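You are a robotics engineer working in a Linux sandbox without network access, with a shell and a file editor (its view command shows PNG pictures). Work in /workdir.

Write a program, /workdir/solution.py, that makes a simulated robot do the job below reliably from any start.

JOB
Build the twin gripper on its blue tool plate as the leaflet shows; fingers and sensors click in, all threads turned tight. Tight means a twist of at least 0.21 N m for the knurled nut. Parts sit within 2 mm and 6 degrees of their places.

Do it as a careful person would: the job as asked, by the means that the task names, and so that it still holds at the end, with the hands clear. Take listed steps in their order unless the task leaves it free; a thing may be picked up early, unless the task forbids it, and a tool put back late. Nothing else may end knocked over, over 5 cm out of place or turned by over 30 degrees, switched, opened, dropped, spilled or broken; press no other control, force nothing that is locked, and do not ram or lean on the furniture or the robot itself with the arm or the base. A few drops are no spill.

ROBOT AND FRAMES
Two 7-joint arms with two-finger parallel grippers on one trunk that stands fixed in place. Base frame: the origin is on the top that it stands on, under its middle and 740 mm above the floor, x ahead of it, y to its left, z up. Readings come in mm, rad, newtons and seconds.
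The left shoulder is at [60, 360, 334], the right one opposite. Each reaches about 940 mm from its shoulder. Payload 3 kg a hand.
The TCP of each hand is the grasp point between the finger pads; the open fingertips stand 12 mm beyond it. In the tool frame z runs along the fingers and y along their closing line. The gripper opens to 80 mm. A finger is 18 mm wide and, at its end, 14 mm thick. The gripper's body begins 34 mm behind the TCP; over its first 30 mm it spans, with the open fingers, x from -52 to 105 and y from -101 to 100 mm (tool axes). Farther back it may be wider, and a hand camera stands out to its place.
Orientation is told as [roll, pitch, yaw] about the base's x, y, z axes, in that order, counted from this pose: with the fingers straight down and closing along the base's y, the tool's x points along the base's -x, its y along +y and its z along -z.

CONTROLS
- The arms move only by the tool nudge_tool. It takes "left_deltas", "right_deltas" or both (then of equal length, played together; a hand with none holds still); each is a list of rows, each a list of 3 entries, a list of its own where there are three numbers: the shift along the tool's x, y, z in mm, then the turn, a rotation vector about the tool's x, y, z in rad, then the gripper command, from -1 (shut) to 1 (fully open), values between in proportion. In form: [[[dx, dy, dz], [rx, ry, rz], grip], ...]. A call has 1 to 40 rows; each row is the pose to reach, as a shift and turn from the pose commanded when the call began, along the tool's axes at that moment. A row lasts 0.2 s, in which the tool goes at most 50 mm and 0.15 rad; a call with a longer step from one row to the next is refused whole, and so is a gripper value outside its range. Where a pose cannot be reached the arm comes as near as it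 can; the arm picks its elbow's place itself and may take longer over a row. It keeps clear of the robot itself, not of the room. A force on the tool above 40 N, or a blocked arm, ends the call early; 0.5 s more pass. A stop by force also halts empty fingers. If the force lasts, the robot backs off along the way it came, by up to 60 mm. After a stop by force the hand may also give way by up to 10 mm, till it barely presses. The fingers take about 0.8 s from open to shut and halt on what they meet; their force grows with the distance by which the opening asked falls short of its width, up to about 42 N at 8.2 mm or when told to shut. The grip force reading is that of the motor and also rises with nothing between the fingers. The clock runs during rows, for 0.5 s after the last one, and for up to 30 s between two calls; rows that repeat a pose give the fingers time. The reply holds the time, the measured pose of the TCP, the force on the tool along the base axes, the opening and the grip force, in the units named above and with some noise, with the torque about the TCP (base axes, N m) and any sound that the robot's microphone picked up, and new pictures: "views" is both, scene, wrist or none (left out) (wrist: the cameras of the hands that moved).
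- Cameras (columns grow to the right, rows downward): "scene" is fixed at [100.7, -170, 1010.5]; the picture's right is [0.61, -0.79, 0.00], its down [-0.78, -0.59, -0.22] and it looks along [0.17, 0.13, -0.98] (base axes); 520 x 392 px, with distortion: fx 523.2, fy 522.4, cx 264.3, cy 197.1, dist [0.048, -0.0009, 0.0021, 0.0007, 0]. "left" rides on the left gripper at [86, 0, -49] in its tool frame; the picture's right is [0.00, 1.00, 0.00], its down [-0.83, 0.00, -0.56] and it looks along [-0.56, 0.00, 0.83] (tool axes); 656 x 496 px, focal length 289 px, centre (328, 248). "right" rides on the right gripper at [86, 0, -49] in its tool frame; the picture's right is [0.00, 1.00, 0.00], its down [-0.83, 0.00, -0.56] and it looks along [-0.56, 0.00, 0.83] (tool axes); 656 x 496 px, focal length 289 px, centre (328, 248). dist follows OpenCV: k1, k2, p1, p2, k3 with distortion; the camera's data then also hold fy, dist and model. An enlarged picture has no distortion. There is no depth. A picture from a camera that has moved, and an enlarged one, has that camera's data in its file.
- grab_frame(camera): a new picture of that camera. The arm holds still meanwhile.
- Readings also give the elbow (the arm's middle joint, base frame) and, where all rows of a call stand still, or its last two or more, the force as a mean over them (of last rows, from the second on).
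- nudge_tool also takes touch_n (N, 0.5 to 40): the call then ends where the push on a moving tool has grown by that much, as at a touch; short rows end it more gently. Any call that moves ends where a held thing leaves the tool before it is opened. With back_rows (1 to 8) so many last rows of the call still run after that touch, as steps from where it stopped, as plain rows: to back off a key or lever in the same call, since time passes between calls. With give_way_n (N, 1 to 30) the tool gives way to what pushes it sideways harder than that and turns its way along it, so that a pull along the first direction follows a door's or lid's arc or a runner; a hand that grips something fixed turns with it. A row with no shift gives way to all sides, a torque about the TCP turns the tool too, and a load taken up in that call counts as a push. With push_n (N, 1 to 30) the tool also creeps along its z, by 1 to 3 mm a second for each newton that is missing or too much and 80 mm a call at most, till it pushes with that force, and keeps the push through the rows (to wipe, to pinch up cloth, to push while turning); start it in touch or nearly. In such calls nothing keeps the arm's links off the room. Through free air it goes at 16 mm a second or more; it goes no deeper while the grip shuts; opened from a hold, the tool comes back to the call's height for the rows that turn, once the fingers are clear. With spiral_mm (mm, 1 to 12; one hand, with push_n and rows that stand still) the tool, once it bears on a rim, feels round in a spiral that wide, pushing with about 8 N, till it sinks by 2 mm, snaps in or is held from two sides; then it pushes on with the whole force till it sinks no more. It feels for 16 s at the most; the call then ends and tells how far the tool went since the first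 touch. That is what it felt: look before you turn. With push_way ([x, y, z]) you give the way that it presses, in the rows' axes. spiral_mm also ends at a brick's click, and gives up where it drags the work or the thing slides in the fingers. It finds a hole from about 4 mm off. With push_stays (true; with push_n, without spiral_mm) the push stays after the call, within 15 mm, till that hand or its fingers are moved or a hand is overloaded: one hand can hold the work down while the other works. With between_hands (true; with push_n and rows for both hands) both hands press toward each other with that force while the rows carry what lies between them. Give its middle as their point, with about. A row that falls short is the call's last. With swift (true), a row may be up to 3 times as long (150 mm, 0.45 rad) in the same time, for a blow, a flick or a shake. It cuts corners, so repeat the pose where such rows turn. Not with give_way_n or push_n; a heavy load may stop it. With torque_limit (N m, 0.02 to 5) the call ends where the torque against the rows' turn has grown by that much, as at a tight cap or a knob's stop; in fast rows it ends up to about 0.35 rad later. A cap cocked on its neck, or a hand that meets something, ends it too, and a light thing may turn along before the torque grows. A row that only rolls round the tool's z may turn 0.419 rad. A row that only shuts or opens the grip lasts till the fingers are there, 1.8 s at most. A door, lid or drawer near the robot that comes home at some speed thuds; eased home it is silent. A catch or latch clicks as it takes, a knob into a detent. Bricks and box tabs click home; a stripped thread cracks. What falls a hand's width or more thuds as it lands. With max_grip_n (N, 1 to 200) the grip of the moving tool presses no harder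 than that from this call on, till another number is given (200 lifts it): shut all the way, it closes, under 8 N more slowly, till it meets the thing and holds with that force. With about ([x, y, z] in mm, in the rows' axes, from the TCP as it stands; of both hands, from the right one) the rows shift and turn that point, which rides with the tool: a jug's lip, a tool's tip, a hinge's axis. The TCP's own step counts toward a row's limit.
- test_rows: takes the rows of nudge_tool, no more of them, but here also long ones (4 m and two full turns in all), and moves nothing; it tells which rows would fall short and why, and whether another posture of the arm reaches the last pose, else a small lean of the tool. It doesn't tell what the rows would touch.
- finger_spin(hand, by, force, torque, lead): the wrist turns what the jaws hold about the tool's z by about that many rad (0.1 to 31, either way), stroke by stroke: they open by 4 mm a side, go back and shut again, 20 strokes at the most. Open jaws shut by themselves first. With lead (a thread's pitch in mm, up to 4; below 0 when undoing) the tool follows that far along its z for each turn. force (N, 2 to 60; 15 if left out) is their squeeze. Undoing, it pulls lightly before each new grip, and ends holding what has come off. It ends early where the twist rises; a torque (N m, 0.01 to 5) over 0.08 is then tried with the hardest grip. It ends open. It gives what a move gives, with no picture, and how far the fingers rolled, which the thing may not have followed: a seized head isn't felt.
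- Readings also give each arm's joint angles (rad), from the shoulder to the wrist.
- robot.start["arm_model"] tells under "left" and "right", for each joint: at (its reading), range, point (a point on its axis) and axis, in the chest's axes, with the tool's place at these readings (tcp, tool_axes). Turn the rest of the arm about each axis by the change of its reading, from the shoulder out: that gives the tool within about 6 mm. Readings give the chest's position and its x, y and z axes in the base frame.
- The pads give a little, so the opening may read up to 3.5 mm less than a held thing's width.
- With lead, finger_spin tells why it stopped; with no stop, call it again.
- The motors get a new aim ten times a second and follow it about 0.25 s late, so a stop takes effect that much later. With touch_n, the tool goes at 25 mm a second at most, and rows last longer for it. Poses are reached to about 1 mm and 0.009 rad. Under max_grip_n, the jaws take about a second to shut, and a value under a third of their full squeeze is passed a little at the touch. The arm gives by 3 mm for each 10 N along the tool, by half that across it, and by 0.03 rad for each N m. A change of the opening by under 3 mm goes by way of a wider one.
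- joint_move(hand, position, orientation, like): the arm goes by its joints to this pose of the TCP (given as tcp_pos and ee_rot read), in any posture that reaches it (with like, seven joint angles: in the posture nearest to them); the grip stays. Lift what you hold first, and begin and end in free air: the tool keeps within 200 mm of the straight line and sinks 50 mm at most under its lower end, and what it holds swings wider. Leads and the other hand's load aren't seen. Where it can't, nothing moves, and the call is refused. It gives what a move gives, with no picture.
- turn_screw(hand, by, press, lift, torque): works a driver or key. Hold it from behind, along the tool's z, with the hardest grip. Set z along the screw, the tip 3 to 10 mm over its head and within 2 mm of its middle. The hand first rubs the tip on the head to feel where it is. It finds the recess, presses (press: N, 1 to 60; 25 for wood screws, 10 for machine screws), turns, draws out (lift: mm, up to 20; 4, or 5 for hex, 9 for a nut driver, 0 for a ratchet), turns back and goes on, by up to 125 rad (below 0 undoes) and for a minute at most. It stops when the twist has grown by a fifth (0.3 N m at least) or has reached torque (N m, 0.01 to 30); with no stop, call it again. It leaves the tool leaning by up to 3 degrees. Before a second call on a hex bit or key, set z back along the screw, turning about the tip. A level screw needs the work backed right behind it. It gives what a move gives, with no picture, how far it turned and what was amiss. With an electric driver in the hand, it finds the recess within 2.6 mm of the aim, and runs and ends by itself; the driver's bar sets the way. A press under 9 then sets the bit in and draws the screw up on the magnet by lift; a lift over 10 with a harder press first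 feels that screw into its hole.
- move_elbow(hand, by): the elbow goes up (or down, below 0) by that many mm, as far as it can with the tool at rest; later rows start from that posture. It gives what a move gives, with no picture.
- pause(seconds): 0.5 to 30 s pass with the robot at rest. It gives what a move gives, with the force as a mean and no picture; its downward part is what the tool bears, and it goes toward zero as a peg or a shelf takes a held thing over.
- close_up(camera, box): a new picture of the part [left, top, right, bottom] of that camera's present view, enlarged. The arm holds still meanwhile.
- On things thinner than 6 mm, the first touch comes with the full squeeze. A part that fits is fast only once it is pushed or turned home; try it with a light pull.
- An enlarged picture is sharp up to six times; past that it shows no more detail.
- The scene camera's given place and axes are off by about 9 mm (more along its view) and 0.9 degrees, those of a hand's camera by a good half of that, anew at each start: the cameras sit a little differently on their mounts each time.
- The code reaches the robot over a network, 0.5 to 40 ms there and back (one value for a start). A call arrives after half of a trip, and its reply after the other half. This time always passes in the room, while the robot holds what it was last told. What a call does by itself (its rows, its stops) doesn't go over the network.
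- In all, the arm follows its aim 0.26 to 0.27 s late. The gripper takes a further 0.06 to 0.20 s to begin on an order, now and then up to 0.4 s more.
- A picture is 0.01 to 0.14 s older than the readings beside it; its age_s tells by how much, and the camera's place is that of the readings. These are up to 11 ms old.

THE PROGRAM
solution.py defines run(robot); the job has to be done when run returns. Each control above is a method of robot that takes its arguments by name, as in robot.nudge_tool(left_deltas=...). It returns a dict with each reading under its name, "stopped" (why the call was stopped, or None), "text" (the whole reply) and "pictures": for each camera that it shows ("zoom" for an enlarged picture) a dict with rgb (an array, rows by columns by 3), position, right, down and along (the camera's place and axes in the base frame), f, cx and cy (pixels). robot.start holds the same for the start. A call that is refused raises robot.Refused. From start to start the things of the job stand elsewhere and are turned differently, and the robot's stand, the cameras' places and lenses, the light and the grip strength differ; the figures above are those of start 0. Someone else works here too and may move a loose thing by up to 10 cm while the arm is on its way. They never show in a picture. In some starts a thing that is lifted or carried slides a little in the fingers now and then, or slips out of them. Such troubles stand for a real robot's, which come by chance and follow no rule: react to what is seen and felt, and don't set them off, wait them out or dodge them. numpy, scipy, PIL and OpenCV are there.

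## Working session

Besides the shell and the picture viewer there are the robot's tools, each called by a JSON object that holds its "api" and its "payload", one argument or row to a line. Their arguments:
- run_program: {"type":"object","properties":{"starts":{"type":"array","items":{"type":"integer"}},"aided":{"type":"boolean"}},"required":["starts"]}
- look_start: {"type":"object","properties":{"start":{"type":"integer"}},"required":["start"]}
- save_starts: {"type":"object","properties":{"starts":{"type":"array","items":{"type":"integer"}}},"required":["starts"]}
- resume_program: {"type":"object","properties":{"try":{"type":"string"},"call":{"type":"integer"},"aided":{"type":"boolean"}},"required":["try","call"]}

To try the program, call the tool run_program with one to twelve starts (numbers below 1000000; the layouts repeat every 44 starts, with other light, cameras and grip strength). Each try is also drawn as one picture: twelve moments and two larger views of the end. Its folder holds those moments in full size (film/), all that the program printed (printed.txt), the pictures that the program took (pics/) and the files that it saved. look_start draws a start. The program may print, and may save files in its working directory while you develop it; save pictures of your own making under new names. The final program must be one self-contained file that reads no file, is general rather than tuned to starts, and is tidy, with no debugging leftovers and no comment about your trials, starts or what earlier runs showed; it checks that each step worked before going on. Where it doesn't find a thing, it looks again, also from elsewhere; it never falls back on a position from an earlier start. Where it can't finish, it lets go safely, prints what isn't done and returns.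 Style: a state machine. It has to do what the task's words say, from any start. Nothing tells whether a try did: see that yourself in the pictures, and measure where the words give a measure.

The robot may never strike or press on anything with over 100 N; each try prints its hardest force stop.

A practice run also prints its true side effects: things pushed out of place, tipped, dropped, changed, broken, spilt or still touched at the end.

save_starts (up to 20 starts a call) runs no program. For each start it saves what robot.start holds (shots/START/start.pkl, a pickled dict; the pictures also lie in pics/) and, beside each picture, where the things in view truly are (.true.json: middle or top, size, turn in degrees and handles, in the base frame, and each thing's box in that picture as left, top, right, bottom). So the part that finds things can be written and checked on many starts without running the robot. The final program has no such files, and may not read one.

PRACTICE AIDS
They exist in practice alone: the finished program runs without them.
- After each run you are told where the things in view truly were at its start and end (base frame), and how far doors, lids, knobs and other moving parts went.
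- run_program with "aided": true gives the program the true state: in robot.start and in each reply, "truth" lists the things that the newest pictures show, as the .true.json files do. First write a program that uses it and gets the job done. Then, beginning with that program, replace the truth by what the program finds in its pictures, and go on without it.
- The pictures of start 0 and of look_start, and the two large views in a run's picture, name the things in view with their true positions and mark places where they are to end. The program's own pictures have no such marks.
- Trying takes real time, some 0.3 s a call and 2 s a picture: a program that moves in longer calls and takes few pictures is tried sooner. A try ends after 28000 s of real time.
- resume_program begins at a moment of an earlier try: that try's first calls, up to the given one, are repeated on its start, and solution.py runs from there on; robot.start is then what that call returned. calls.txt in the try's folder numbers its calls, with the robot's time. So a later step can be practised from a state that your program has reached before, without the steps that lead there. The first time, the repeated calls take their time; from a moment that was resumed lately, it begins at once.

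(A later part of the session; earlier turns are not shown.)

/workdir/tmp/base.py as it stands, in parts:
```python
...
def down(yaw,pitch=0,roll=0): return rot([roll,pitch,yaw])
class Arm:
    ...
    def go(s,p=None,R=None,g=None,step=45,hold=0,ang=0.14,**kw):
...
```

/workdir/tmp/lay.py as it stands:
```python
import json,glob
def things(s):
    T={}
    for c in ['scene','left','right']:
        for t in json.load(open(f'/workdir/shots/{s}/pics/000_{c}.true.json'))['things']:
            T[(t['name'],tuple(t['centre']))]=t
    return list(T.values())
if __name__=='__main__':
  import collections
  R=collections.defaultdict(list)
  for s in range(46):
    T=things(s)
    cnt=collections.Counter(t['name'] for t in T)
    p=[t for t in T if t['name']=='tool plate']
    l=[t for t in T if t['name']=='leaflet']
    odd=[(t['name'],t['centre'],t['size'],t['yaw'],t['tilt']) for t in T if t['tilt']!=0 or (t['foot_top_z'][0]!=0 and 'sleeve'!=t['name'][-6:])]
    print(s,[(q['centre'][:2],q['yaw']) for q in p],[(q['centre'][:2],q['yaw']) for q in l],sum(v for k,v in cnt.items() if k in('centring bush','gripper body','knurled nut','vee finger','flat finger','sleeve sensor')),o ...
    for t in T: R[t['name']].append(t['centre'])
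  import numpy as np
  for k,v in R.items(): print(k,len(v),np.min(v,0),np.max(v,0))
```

{"api": "run_program", "payload": {
  "starts": [0],
  "aided": true
}}

```text
start 0: the program ran to its end; ended at 6 s after 9 calls; force stops 0; side effects: none; picture: runs/005_start0/film.png
truly, at the start (base frame, mm): tool plate middle [330.0, -79.0, 14.0], turned -84.0 degrees; centring bush middle [449.0, -141.0, 10.0], turned -103.0 degrees; gripper body middle [140.0, 127.0, 29.0], turned 112.0 degrees; centring bush middle [481.0, 68.0, 10.0], turned -164.0 degrees; gripper body middle [379.0, 146.0, 29.0], turned 93.0 degrees; knurled nut middle [113.0, -68.0, 8.0], turned -145.0 degrees; vee finger middle [297.0, -308.0, 27.0], turned -135.0 degrees; flat finger middle [475.0, -211.0, 27.0], turned 79.0 degrees; sleeve sensor middle [199.0, -53.0, 29.0], turned 160.0 degrees; knurled nut middle [259.0, 119.0, 8.0], turned -48.0 degrees; vee finger middle [287.0, -414.0, 27.0], turned -153.0 degrees; flat finger middle [124.0, -11.0, 27.0], turned 6.0 degrees; sleeve sensor middle [196.0, -305.0, 29.0], turned 109.0 degrees; leaflet middle [612.0, -107.0, 133.0], turned -90.0 degrees; copper sleeve middle [337.0, 385.0, 39.0], turned 90.0 degrees; aluminium sleeve middle [293.0, 385.0, 39.0], turned 90.0 degrees
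truly, at the end (base frame, mm): tool plate middle [330.0, -79.0, 14.0], turned -84.0 degrees; centring bush middle [449.0, -141.0, 10.0], turned -103.0 degrees; gripper body middle [140.0, 127.0, 29.0], turned 112.0 degrees; centring bush middle [481.0, 68.0, 10.0], turned -164.0 degrees; gripper body middle [379.0, 146.0, 29.0], turned 93.0 degrees; vee finger middle [297.0, -308.0, 27.0], turned -135.0 degrees; flat finger middle [475.0, -211.0, 27.0], turned 79.0 degrees; knurled nut middle [259.0, 119.0, 8.0], turned -48.0 degrees; vee finger middle [287.0, -414.0, 27.0], turned -153.0 degrees; flat finger middle [124.0, -11.0, 27.0], turned 6.0 degrees; sleeve sensor middle [196.0, -305.0, 29.0], turned 109.0 degrees; leaflet middle [612.0, -107.0, 133.0], turned -90.0 degrees; copper sleeve middle [337.0, 385.0, 39.0], turned 90.0 degrees; aluminium sleeve middle [293.0, 385.0, 39.0], turned 90.0 degrees; aluminium sleeve middle [337.0, 425.0, 39.0], turned 90.0 degrees; copper sleeve middle [293.0, 425.0, 39.0], turned 90.0 degrees
taken
dict_keys(['stopped', 'text', 'taken', 'truth', 'pictures'])
t: 6.0
left_tcp_pos: [379.1, 330.2, 330.1]
left_ee_rot: [0.0, 0.0, 0.0]
left_force: [-0.2, 0.5, 0.7]
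left_moment: [-0.01, 0.02, 0.05]
left_grip_width: 80.0
left_grasp_force: 0.1
left_joint angles: [0.293, -0.745, -0.185, 2.737, -0.138, 1.145, 0.215]
left_elbow: [-83.7, 419.7, 621.1]
right_tcp_pos: [409.5, -106.5, 299.7]
right_ee_rot: [-0.002, -0.452, 0.0]
right_force: [-0.1, -0.3, 0.1]
right_moment: [-0.04, -0.05, 0.0]
right_grip_width: 80.0
right_grasp_force: 0.1
right_joint angles: [0.002, -0.585, 0.737, 2.747, 0.183, 0.503, 0.572]
right_elbow: [-65.0, -304.9, 633.5]
right joints allow a turn about the tool's z of: [2.094, -4.887]
chest position: [0.0, 0.0, 333.9]
chest axes: [[1.0, 0.0, 0.0001], [0.0, 1.0, 0.0], [-0.0001, 0.0, 1.0]]
1.00 times; it has an f, cx and cy of its own {'position': array([ 310.5, -106. ,  306.1]), 'right': array([ 0.002 ,  1.    , -0.0012]), 'down': array([0.4992, 0.    , 0.8665]), 'along': array([ 0.8665, -0.0023, -0.4992]), 'f': 288.9, 'cx': 328.0, 'cy': 248.0, 'age_s': 0.021} (496, 656, 3)
2.61 times; it has an f, cx and cy of its own {'position': array([ 310.5, -106.1,  306. ]), 'right': array([ 0.0022,  1.    , -0.0012]), 'down': array([ 4.991e-01, -1.000e-04,  8.665e-01]), 'along': array([ 0.8665, -0.0025, -0.4991]), 'f': 754.2, 'cx': 623.0, 'cy': 490.8, 'age_s': 0.028} (496, 656, 3)
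2.61 times; it has an f, cx and cy of its own {'position': array([ 310.6, -106.1,  306. ]), 'right': array([ 0.0023,  1.    , -0.0012]), 'down': array([ 4.990e-01, -2.000e-04,  8.666e-01]), 'along': array([ 0.8665, -0.0026, -0.499 ]), 'f': 754.2, 'cx': 25.2, 'cy': 490.8, 'age_s': 0.034} (496, 656, 3)
2.48 times; it has an f, cx and cy of its own {'position': array([ 310.6, -106.1,  306. ]), 'right': array([ 0.0022,  1.    , -0.0012]), 'down': array([ 4.990e-01, -1.000e-04,  8.666e-01]), 'along': array([ 0.8666, -0.0025, -0.499 ]), 'f': 716.5, 'cx': 608.2, 'cy': 119.0, 'age_s': 0.041} (496, 656, 3)
2.48 times; it has an f, cx and cy of its own {'position': array([ 310.6, -106.2,  306. ]), 'right': array([ 0.0021,  1.    , -0.0013]), 'down': array([0.499 , 0.    , 0.8666]), 'along': array([ 0.8666, -0.0025, -0.499 ]), 'f': 716.5, 'cx': 40.3, 'cy': 119.0, 'age_s': 0.024} (496, 656, 3)
```

```bash
cd /workdir; ls -R runs/005_start0; cat runs/005_start0/calls.txt; python3 -c "
import cv2,glob
f=sorted(glob.glob('runs/005_start0/pics/*zoom*.png'));print(f)
cv2.imwrite('tmp/a.png',cv2.imread(f[0])[::-1,::-1])
"
```

```text
runs/005_start0:
calls.txt
film
film.png
pics
printed.txt
solution.py

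runs/005_start0/film:
00_0s.png
01_0s.png
02_0s.png
03_2s.png
04_2s.png
05_2s.png
06_2s.png
07_2s.png
08_2s.png
09_6s.png
10_6s.png
11_6s.png

runs/005_start0/pics:
000_left.json
000_left.png
000_right.json
000_right.png
000_scene.json
000_scene.png
002_scene.json
002_scene.png
004_right.json
004_right.png
005_zoom.json
005_zoom.png
006_zoom.json
006_zoom.png
007_zoom.json
007_zoom.png
008_zoom.json
008_zoom.png
009_zoom.json
009_zoom.png
1 2.0 s nudge_tool
2 2.0 s grab_frame
3 4.5 s nudge_tool
4 6.0 s nudge_tool
5 6.0 s close_up
6 6.0 s close_up
7 6.1 s close_up
8 6.1 s close_up
9 6.2 s close_up
['runs/005_start0/pics/005_zoom.png', 'runs/005_start0/pics/006_zoom.png', 'runs/005_start0/pics/007_zoom.png', 'runs/005_start0/pics/008_zoom.png', 'runs/005_start0/pics/009_zoom.png']
```

View /workdir/tmp/a.png

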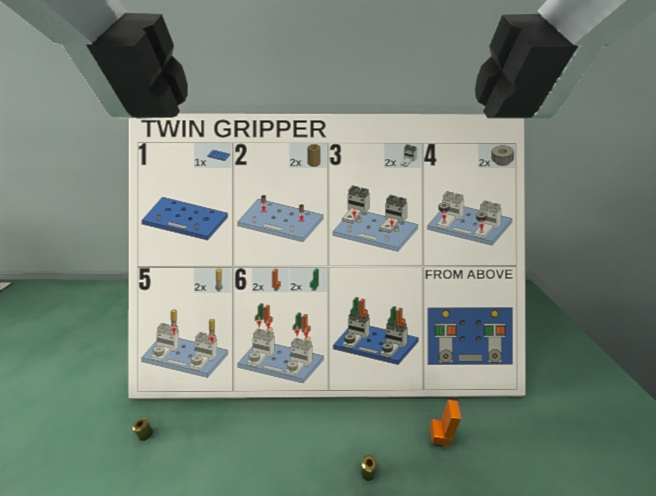

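```bash
cd /workdir; cat tmp/base.py > solution.py; cat >> solution.py <<'E'
def run(robot):
    L=Arm(robot,'left'); A=Arm(robot,'right')
    L.go([380,330,330],down(0))
    A.go([380,-107,330],down(0))
    r=A.go([410,-107,300],down(0,-0.45))
    for y0,y1 in ((160,265),(265,390)):
      for x0,x1 in ((135,235),(232,330),(328,425),(422,520)):
        box=[656-x1,496-y1,656-x0,496-y0]
        r=robot.close_up(camera='right',box=box)
E
```

```text
(no output)
```

{"api": "run_program", "payload": {
  "starts": [0],
  "aided": true
}}

```text
start 0: the program ran to its end; ended at 6 s after 11 calls; force stops 0; side effects: none; picture: runs/006_start0/film.png
truly, at the start (base frame, mm): tool plate middle [330.0, -79.0, 14.0], turned -84.0 degrees; centring bush middle [449.0, -141.0, 10.0], turned -103.0 degrees; gripper body middle [140.0, 127.0, 29.0], turned 112.0 degrees; centring bush middle [481.0, 68.0, 10.0], turned -164.0 degrees; gripper body middle [379.0, 146.0, 29.0], turned 93.0 degrees; knurled nut middle [113.0, -68.0, 8.0], turned -145.0 degrees; vee finger middle [297.0, -308.0, 27.0], turned -135.0 degrees; flat finger middle [475.0, -211.0, 27.0], turned 79.0 degrees; sleeve sensor middle [199.0, -53.0, 29.0], turned 160.0 degrees; knurled nut middle [259.0, 119.0, 8.0], turned -48.0 degrees; vee finger middle [287.0, -414.0, 27.0], turned -153.0 degrees; flat finger middle [124.0, -11.0, 27.0], turned 6.0 degrees; sleeve sensor middle [196.0, -305.0, 29.0], turned 109.0 degrees; leaflet middle [612.0, -107.0, 133.0], turned -90.0 degrees; copper sleeve middle [337.0, 385.0, 39.0], turned 90.0 degrees; aluminium sleeve middle [293.0, 385.0, 39.0], turned 90.0 degrees
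truly, at the end (base frame, mm): tool plate middle [330.0, -79.0, 14.0], turned -84.0 degrees; centring bush middle [449.0, -141.0, 10.0], turned -103.0 degrees; gripper body middle [140.0, 127.0, 29.0], turned 112.0 degrees; centring bush middle [481.0, 68.0, 10.0], turned -164.0 degrees; gripper body middle [379.0, 146.0, 29.0], turned 93.0 degrees; vee finger middle [297.0, -308.0, 27.0], turned -135.0 degrees; flat finger middle [475.0, -211.0, 27.0], turned 79.0 degrees; knurled nut middle [259.0, 119.0, 8.0], turned -48.0 degrees; vee finger middle [287.0, -414.0, 27.0], turned -153.0 degrees; flat finger middle [124.0, -11.0, 27.0], turned 6.0 degrees; sleeve sensor middle [196.0, -305.0, 29.0], turned 109.0 degrees; leaflet middle [612.0, -107.0, 133.0], turned -90.0 degrees; copper sleeve middle [337.0, 385.0, 39.0], turned 90.0 degrees; aluminium sleeve middle [293.0, 385.0, 39.0], turned 90.0 degrees; aluminium sleeve middle [337.0, 425.0, 39.0], turned 90.0 degrees; copper sleeve middle [293.0, 425.0, 39.0], turned 90.0 degrees
```

```bash
cd /workdir; cat > tmp/mont.py <<'E'
import sys,cv2,numpy as np
# usage: mont.py out cols flip scale files...
out,cols,flip,sc=sys.argv[1],int(sys.argv[2]),int(sys.argv[3]),float(sys.argv[4]); fs=sys.argv[5:]
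ims=[]
for f in fs:
    im=cv2.imread(f)
    if flip: im=im[::-1,::-1]
    im=cv2.resize(im,None,fx=sc,fy=sc,interpolation=cv2.INTER_AREA if sc<1 else cv2.INTER_CUBIC).copy()
    cv2.putText(im,f.split('/')[-1][:-4],(3,14),0,0.45,(0,255,255),1)
    ims.append(im)
h=max(i.shape[0] for i in ims); w=max(i.shape[1] for i in ims)
rows=-(-len(ims)//cols); M=np.zeros((rows*h,cols*w,3),np.uint8)
for k,i in enumerate(ims): M[k//cols*h:k//cols*h+i.shape[0],k%cols*w:k%cols*w+i.shape[1]]=i
cv2.imwrite(out,M)
E
f=(runs/006_start0/pics/*zoom.png); python3 tmp/mont.py tmp/a.png 2 1 1.2 ${f[@]:0:4};  python3 tmp/mont.py tmp/b.png 2 1 1.2 ${f[@]:4:4}
```

```text
(no output)
```

View /workdir/tmp/a.png

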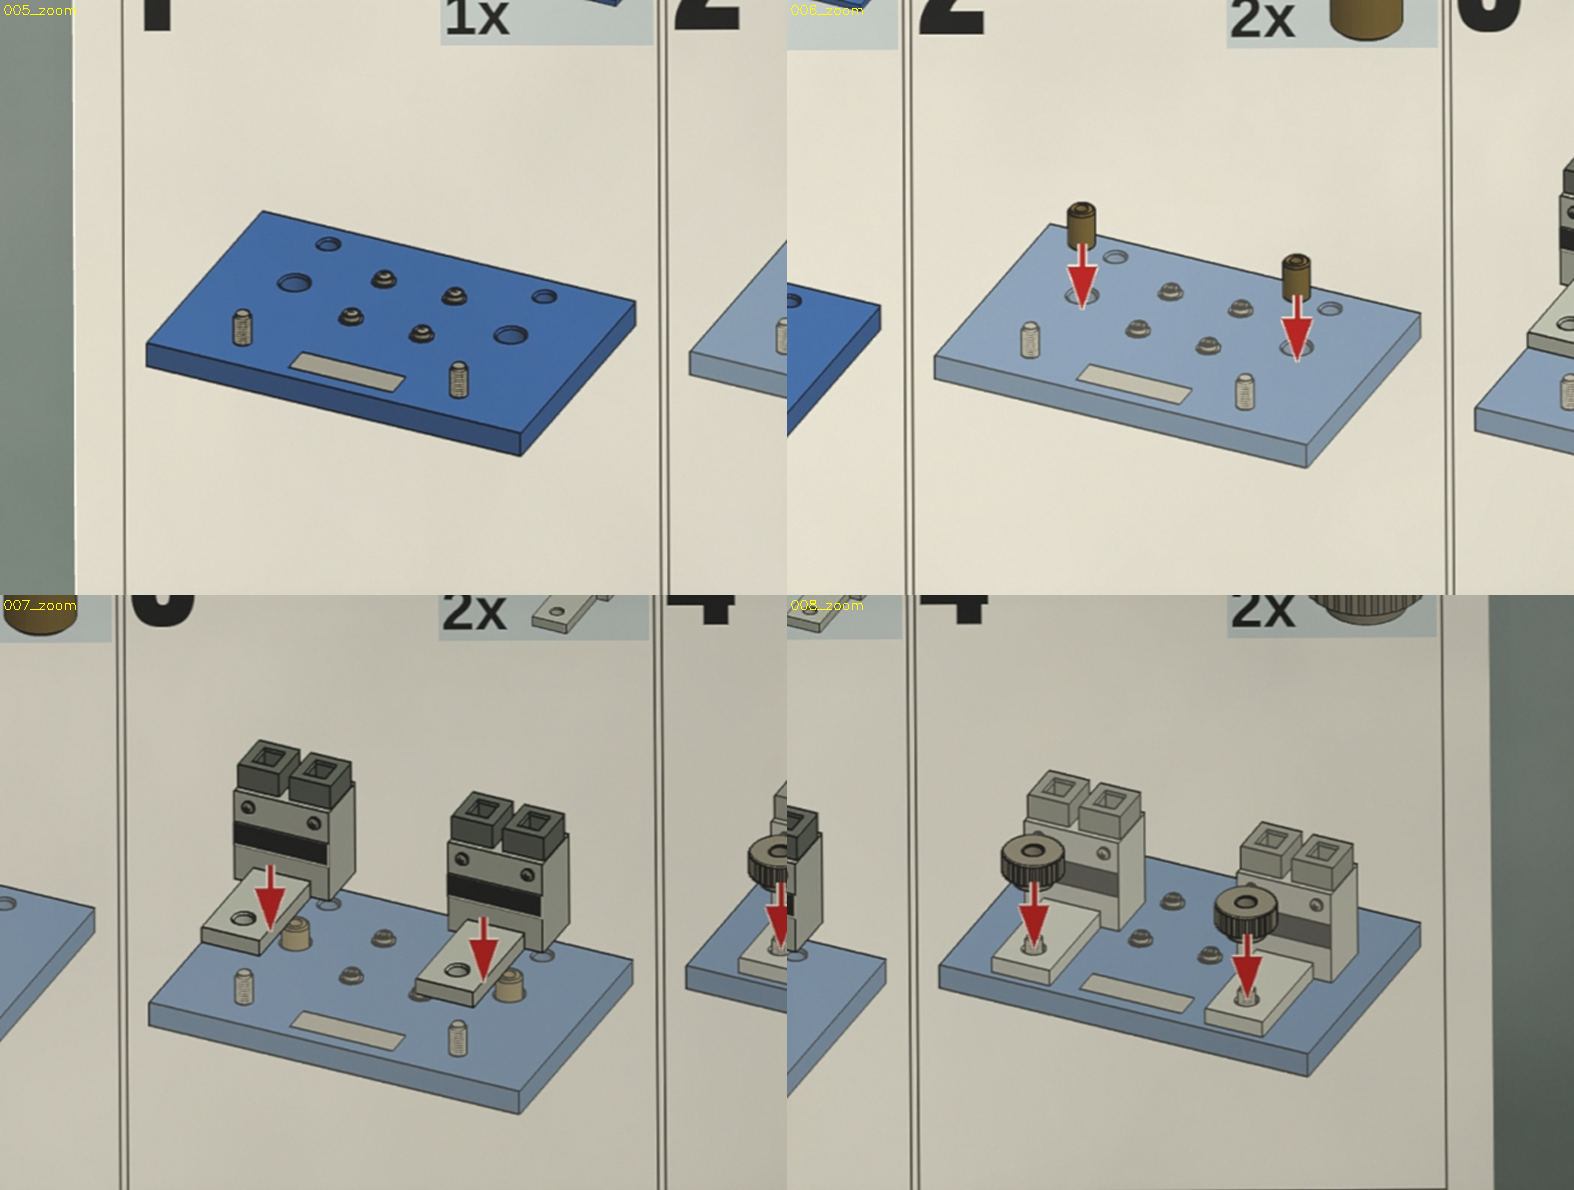

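View /workdir/tmp/b.png

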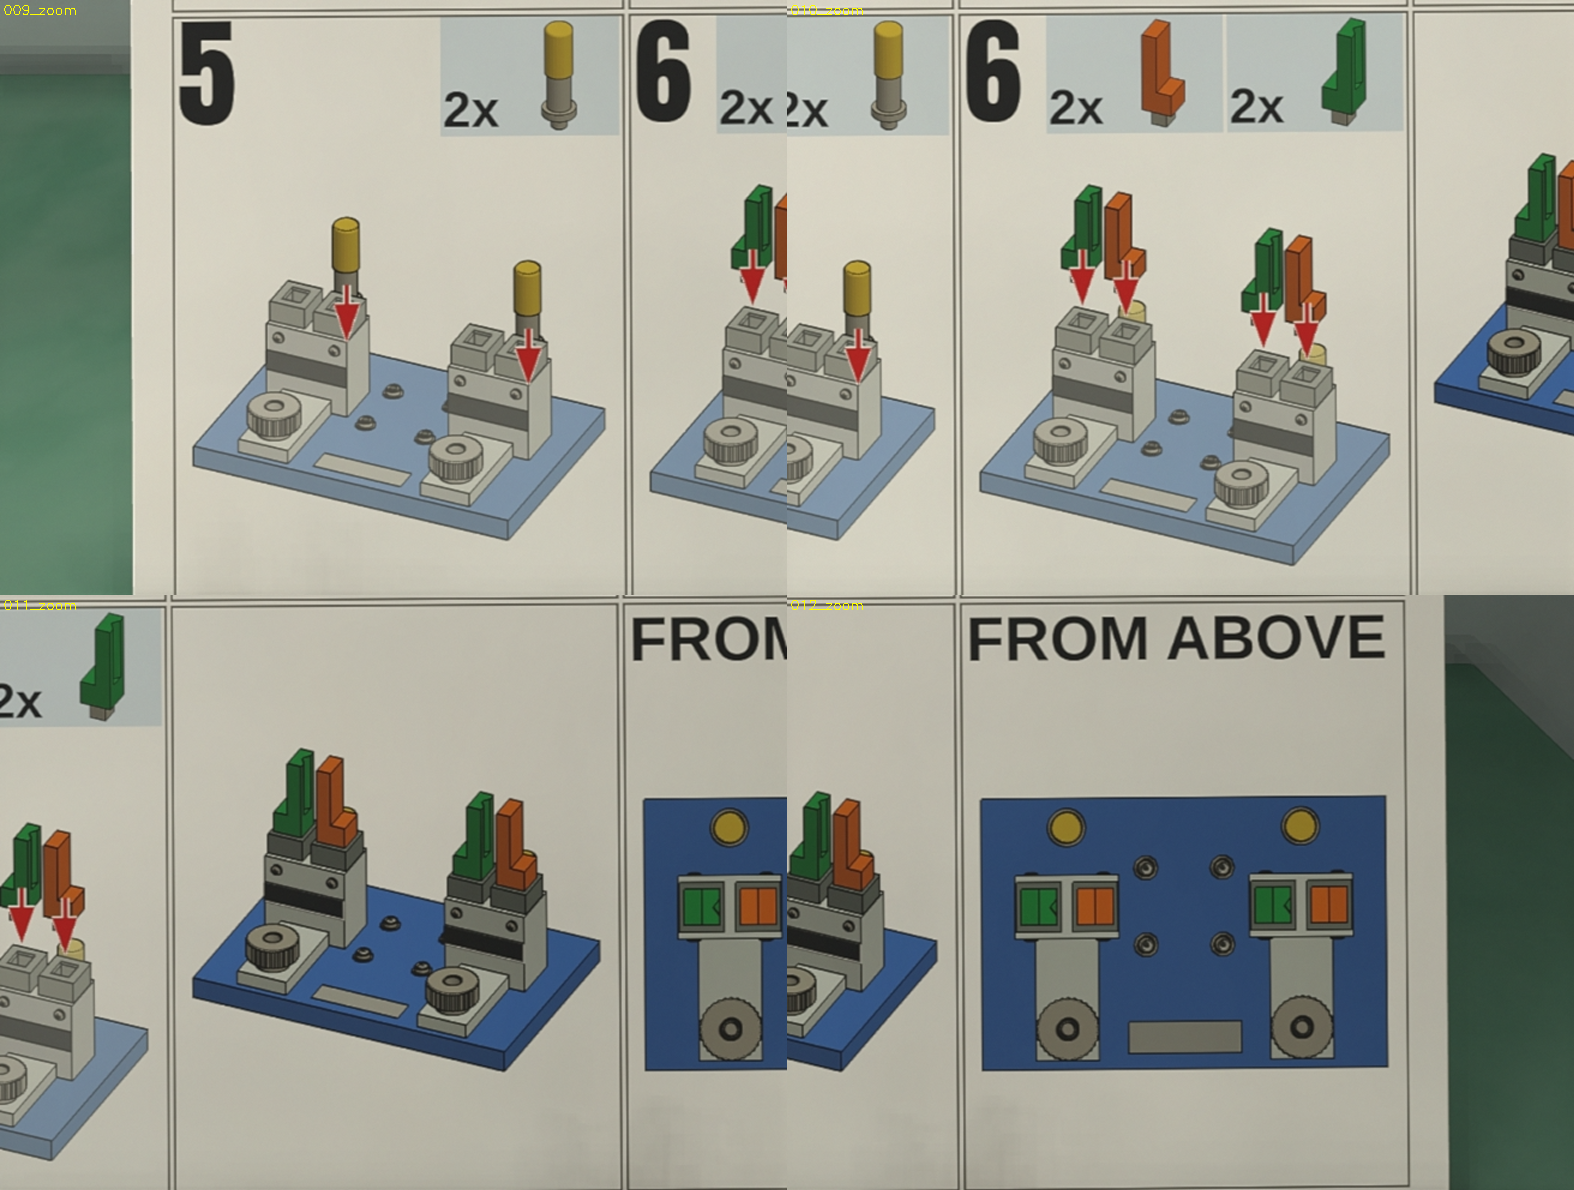

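```bash
cd /workdir; cat > tmp/leaf.py <<'E'
import pickle,cv2,numpy as np,sys
sys.path.insert(0,'tmp')
from lay import things
def proj(p,P):
    d=P-p['position']; z=d@p['along']; x=d@p['right']/z; y=d@p['down']/z
    if 'dist' in p:
        k1,k2,p1,p2,k3=p['dist']; r2=x*x+y*y; f=1+k1*r2+k2*r2*r2
        x,y=x*f+2*p1*x*y+p2*(r2+2*x*x), y*f+p1*(r2+2*y*y)+2*p2*x*y
    return x*p['f']+p['cx'], y*p.get('fy',p['f'])+p['cy']
ims=[]
for s in range(44):
    d=pickle.load(open(f'shots/{s}/start.pkl','rb'))['pictures']
    l=[t for t in things(s) if t['name']=='leaflet'][0]
    a=np.radians(l['yaw']); ex=np.array([np.cos(a),np.sin(a),0]); ey=np.array([-np.sin(a),np.cos(a),0])
    o=np.array([*l['centre'][:2],0])-ey*90
    up=ey*0.45+np.array([0,0,.89])
    u,v=np.meshgrid(np.linspace(-10,220,230),np.linspace(130,0,130))
    P=o+u[...,None]*ex+v[...,None]*up
    x,y=proj(d['scene'],P)
    im=cv2.remap(d['scene']['rgb'][:,:,::-1],x.astype('f4'),y.astype('f4'),cv2.INTER_CUBIC)
    im=cv2.resize(im,None,fx=1.3,fy=1.3)
    cv2.putText(im,str(s),(3,14),0,.5,(0,0,255),1); ims.append(im)
ims+=[ims[0]*0]*4
cv2.imwrite('tmp/a.png',np.vstack([np.hstack(ims[i*6:i*6+6]) for i in range(8)]))
E
python3 tmp/leaf.py
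```

```text
(no output)
```

View /workdir/tmp/a.png

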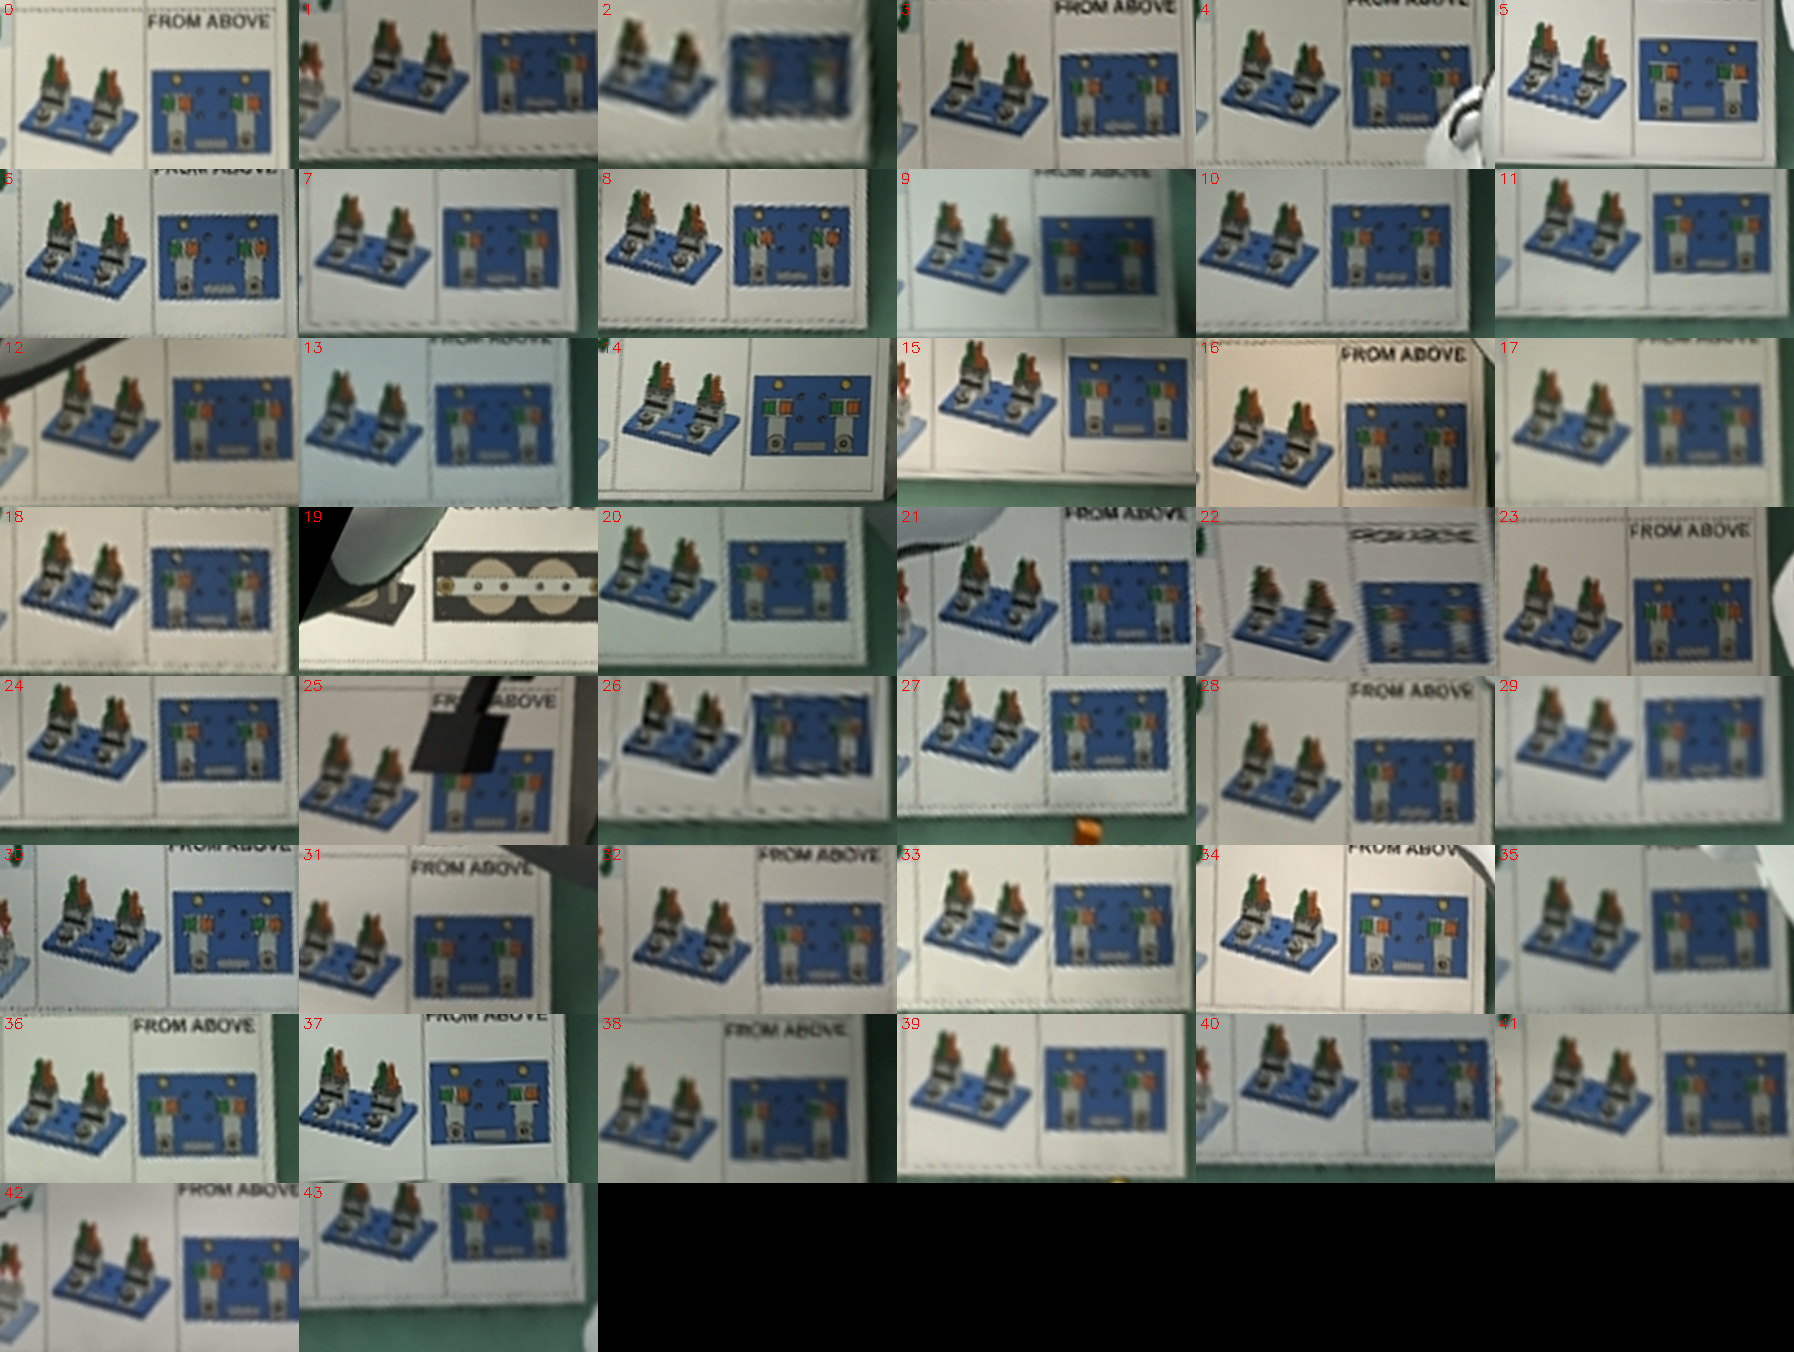

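```bash
cd /workdir; cat > tmp/top.py <<'E'
import pickle,cv2,numpy as np,sys
sys.path.insert(0,'tmp')
from lay import things
def proj(p,P):
    d=P-p['position']; z=d@p['along']; x=d@p['right']/z; y=d@p['down']/z
    if 'dist' in p:
        k1,k2,p1,p2,k3=p['dist']; r2=x*x+y*y; f=1+k1*r2+k2*r2*r2
        x,y=x*f+2*p1*x*y+p2*(r2+2*x*x), y*f+p1*(r2+2*y*y)+2*p2*x*y
    return x*p['f']+p['cx'], y*p.get('fy',p['f'])+p['cy']
ims=[]
k=2.5
for s in range(44):
    d=pickle.load(open(f'shots/{s}/start.pkl','rb'))['pictures']
    Y,X=np.meshgrid(np.arange(450,-780,-k),np.arange(680,-20,-k))
    P=np.dstack([X,Y,X*0])
    x,y=proj(d['scene'],P)
    im=cv2.remap(d['scene']['rgb'][:,:,::-1],x.astype('f4'),y.astype('f4'),cv2.INTER_CUBIC)
    for t in things(s):
        if t['name'] in ('leaflet','tool plate') or t['name'].endswith('sleeve'): continue
        cv2.circle(im,(int((450-t['centre'][1])/k),int((680-t['centre'][0])/k)),11,(0,0,255) if t['tilt'] else (255,0,255),1)
    cv2.putText(im,str(s),(3,20),0,.8,(0,0,255),2); ims.append(im)
ims+=[ims[0]*0]*4
cv2.imwrite('tmp/a.png',np.vstack([np.hstack(ims[i*4:i*4+4]) for i in range(6)]))
cv2.imwrite('tmp/b.png',np.vstack([np.hstack(ims[i*4:i*4+4]) for i in range(6,11)]))
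E
python3 tmp/top.py
```

```text
(no output)
```

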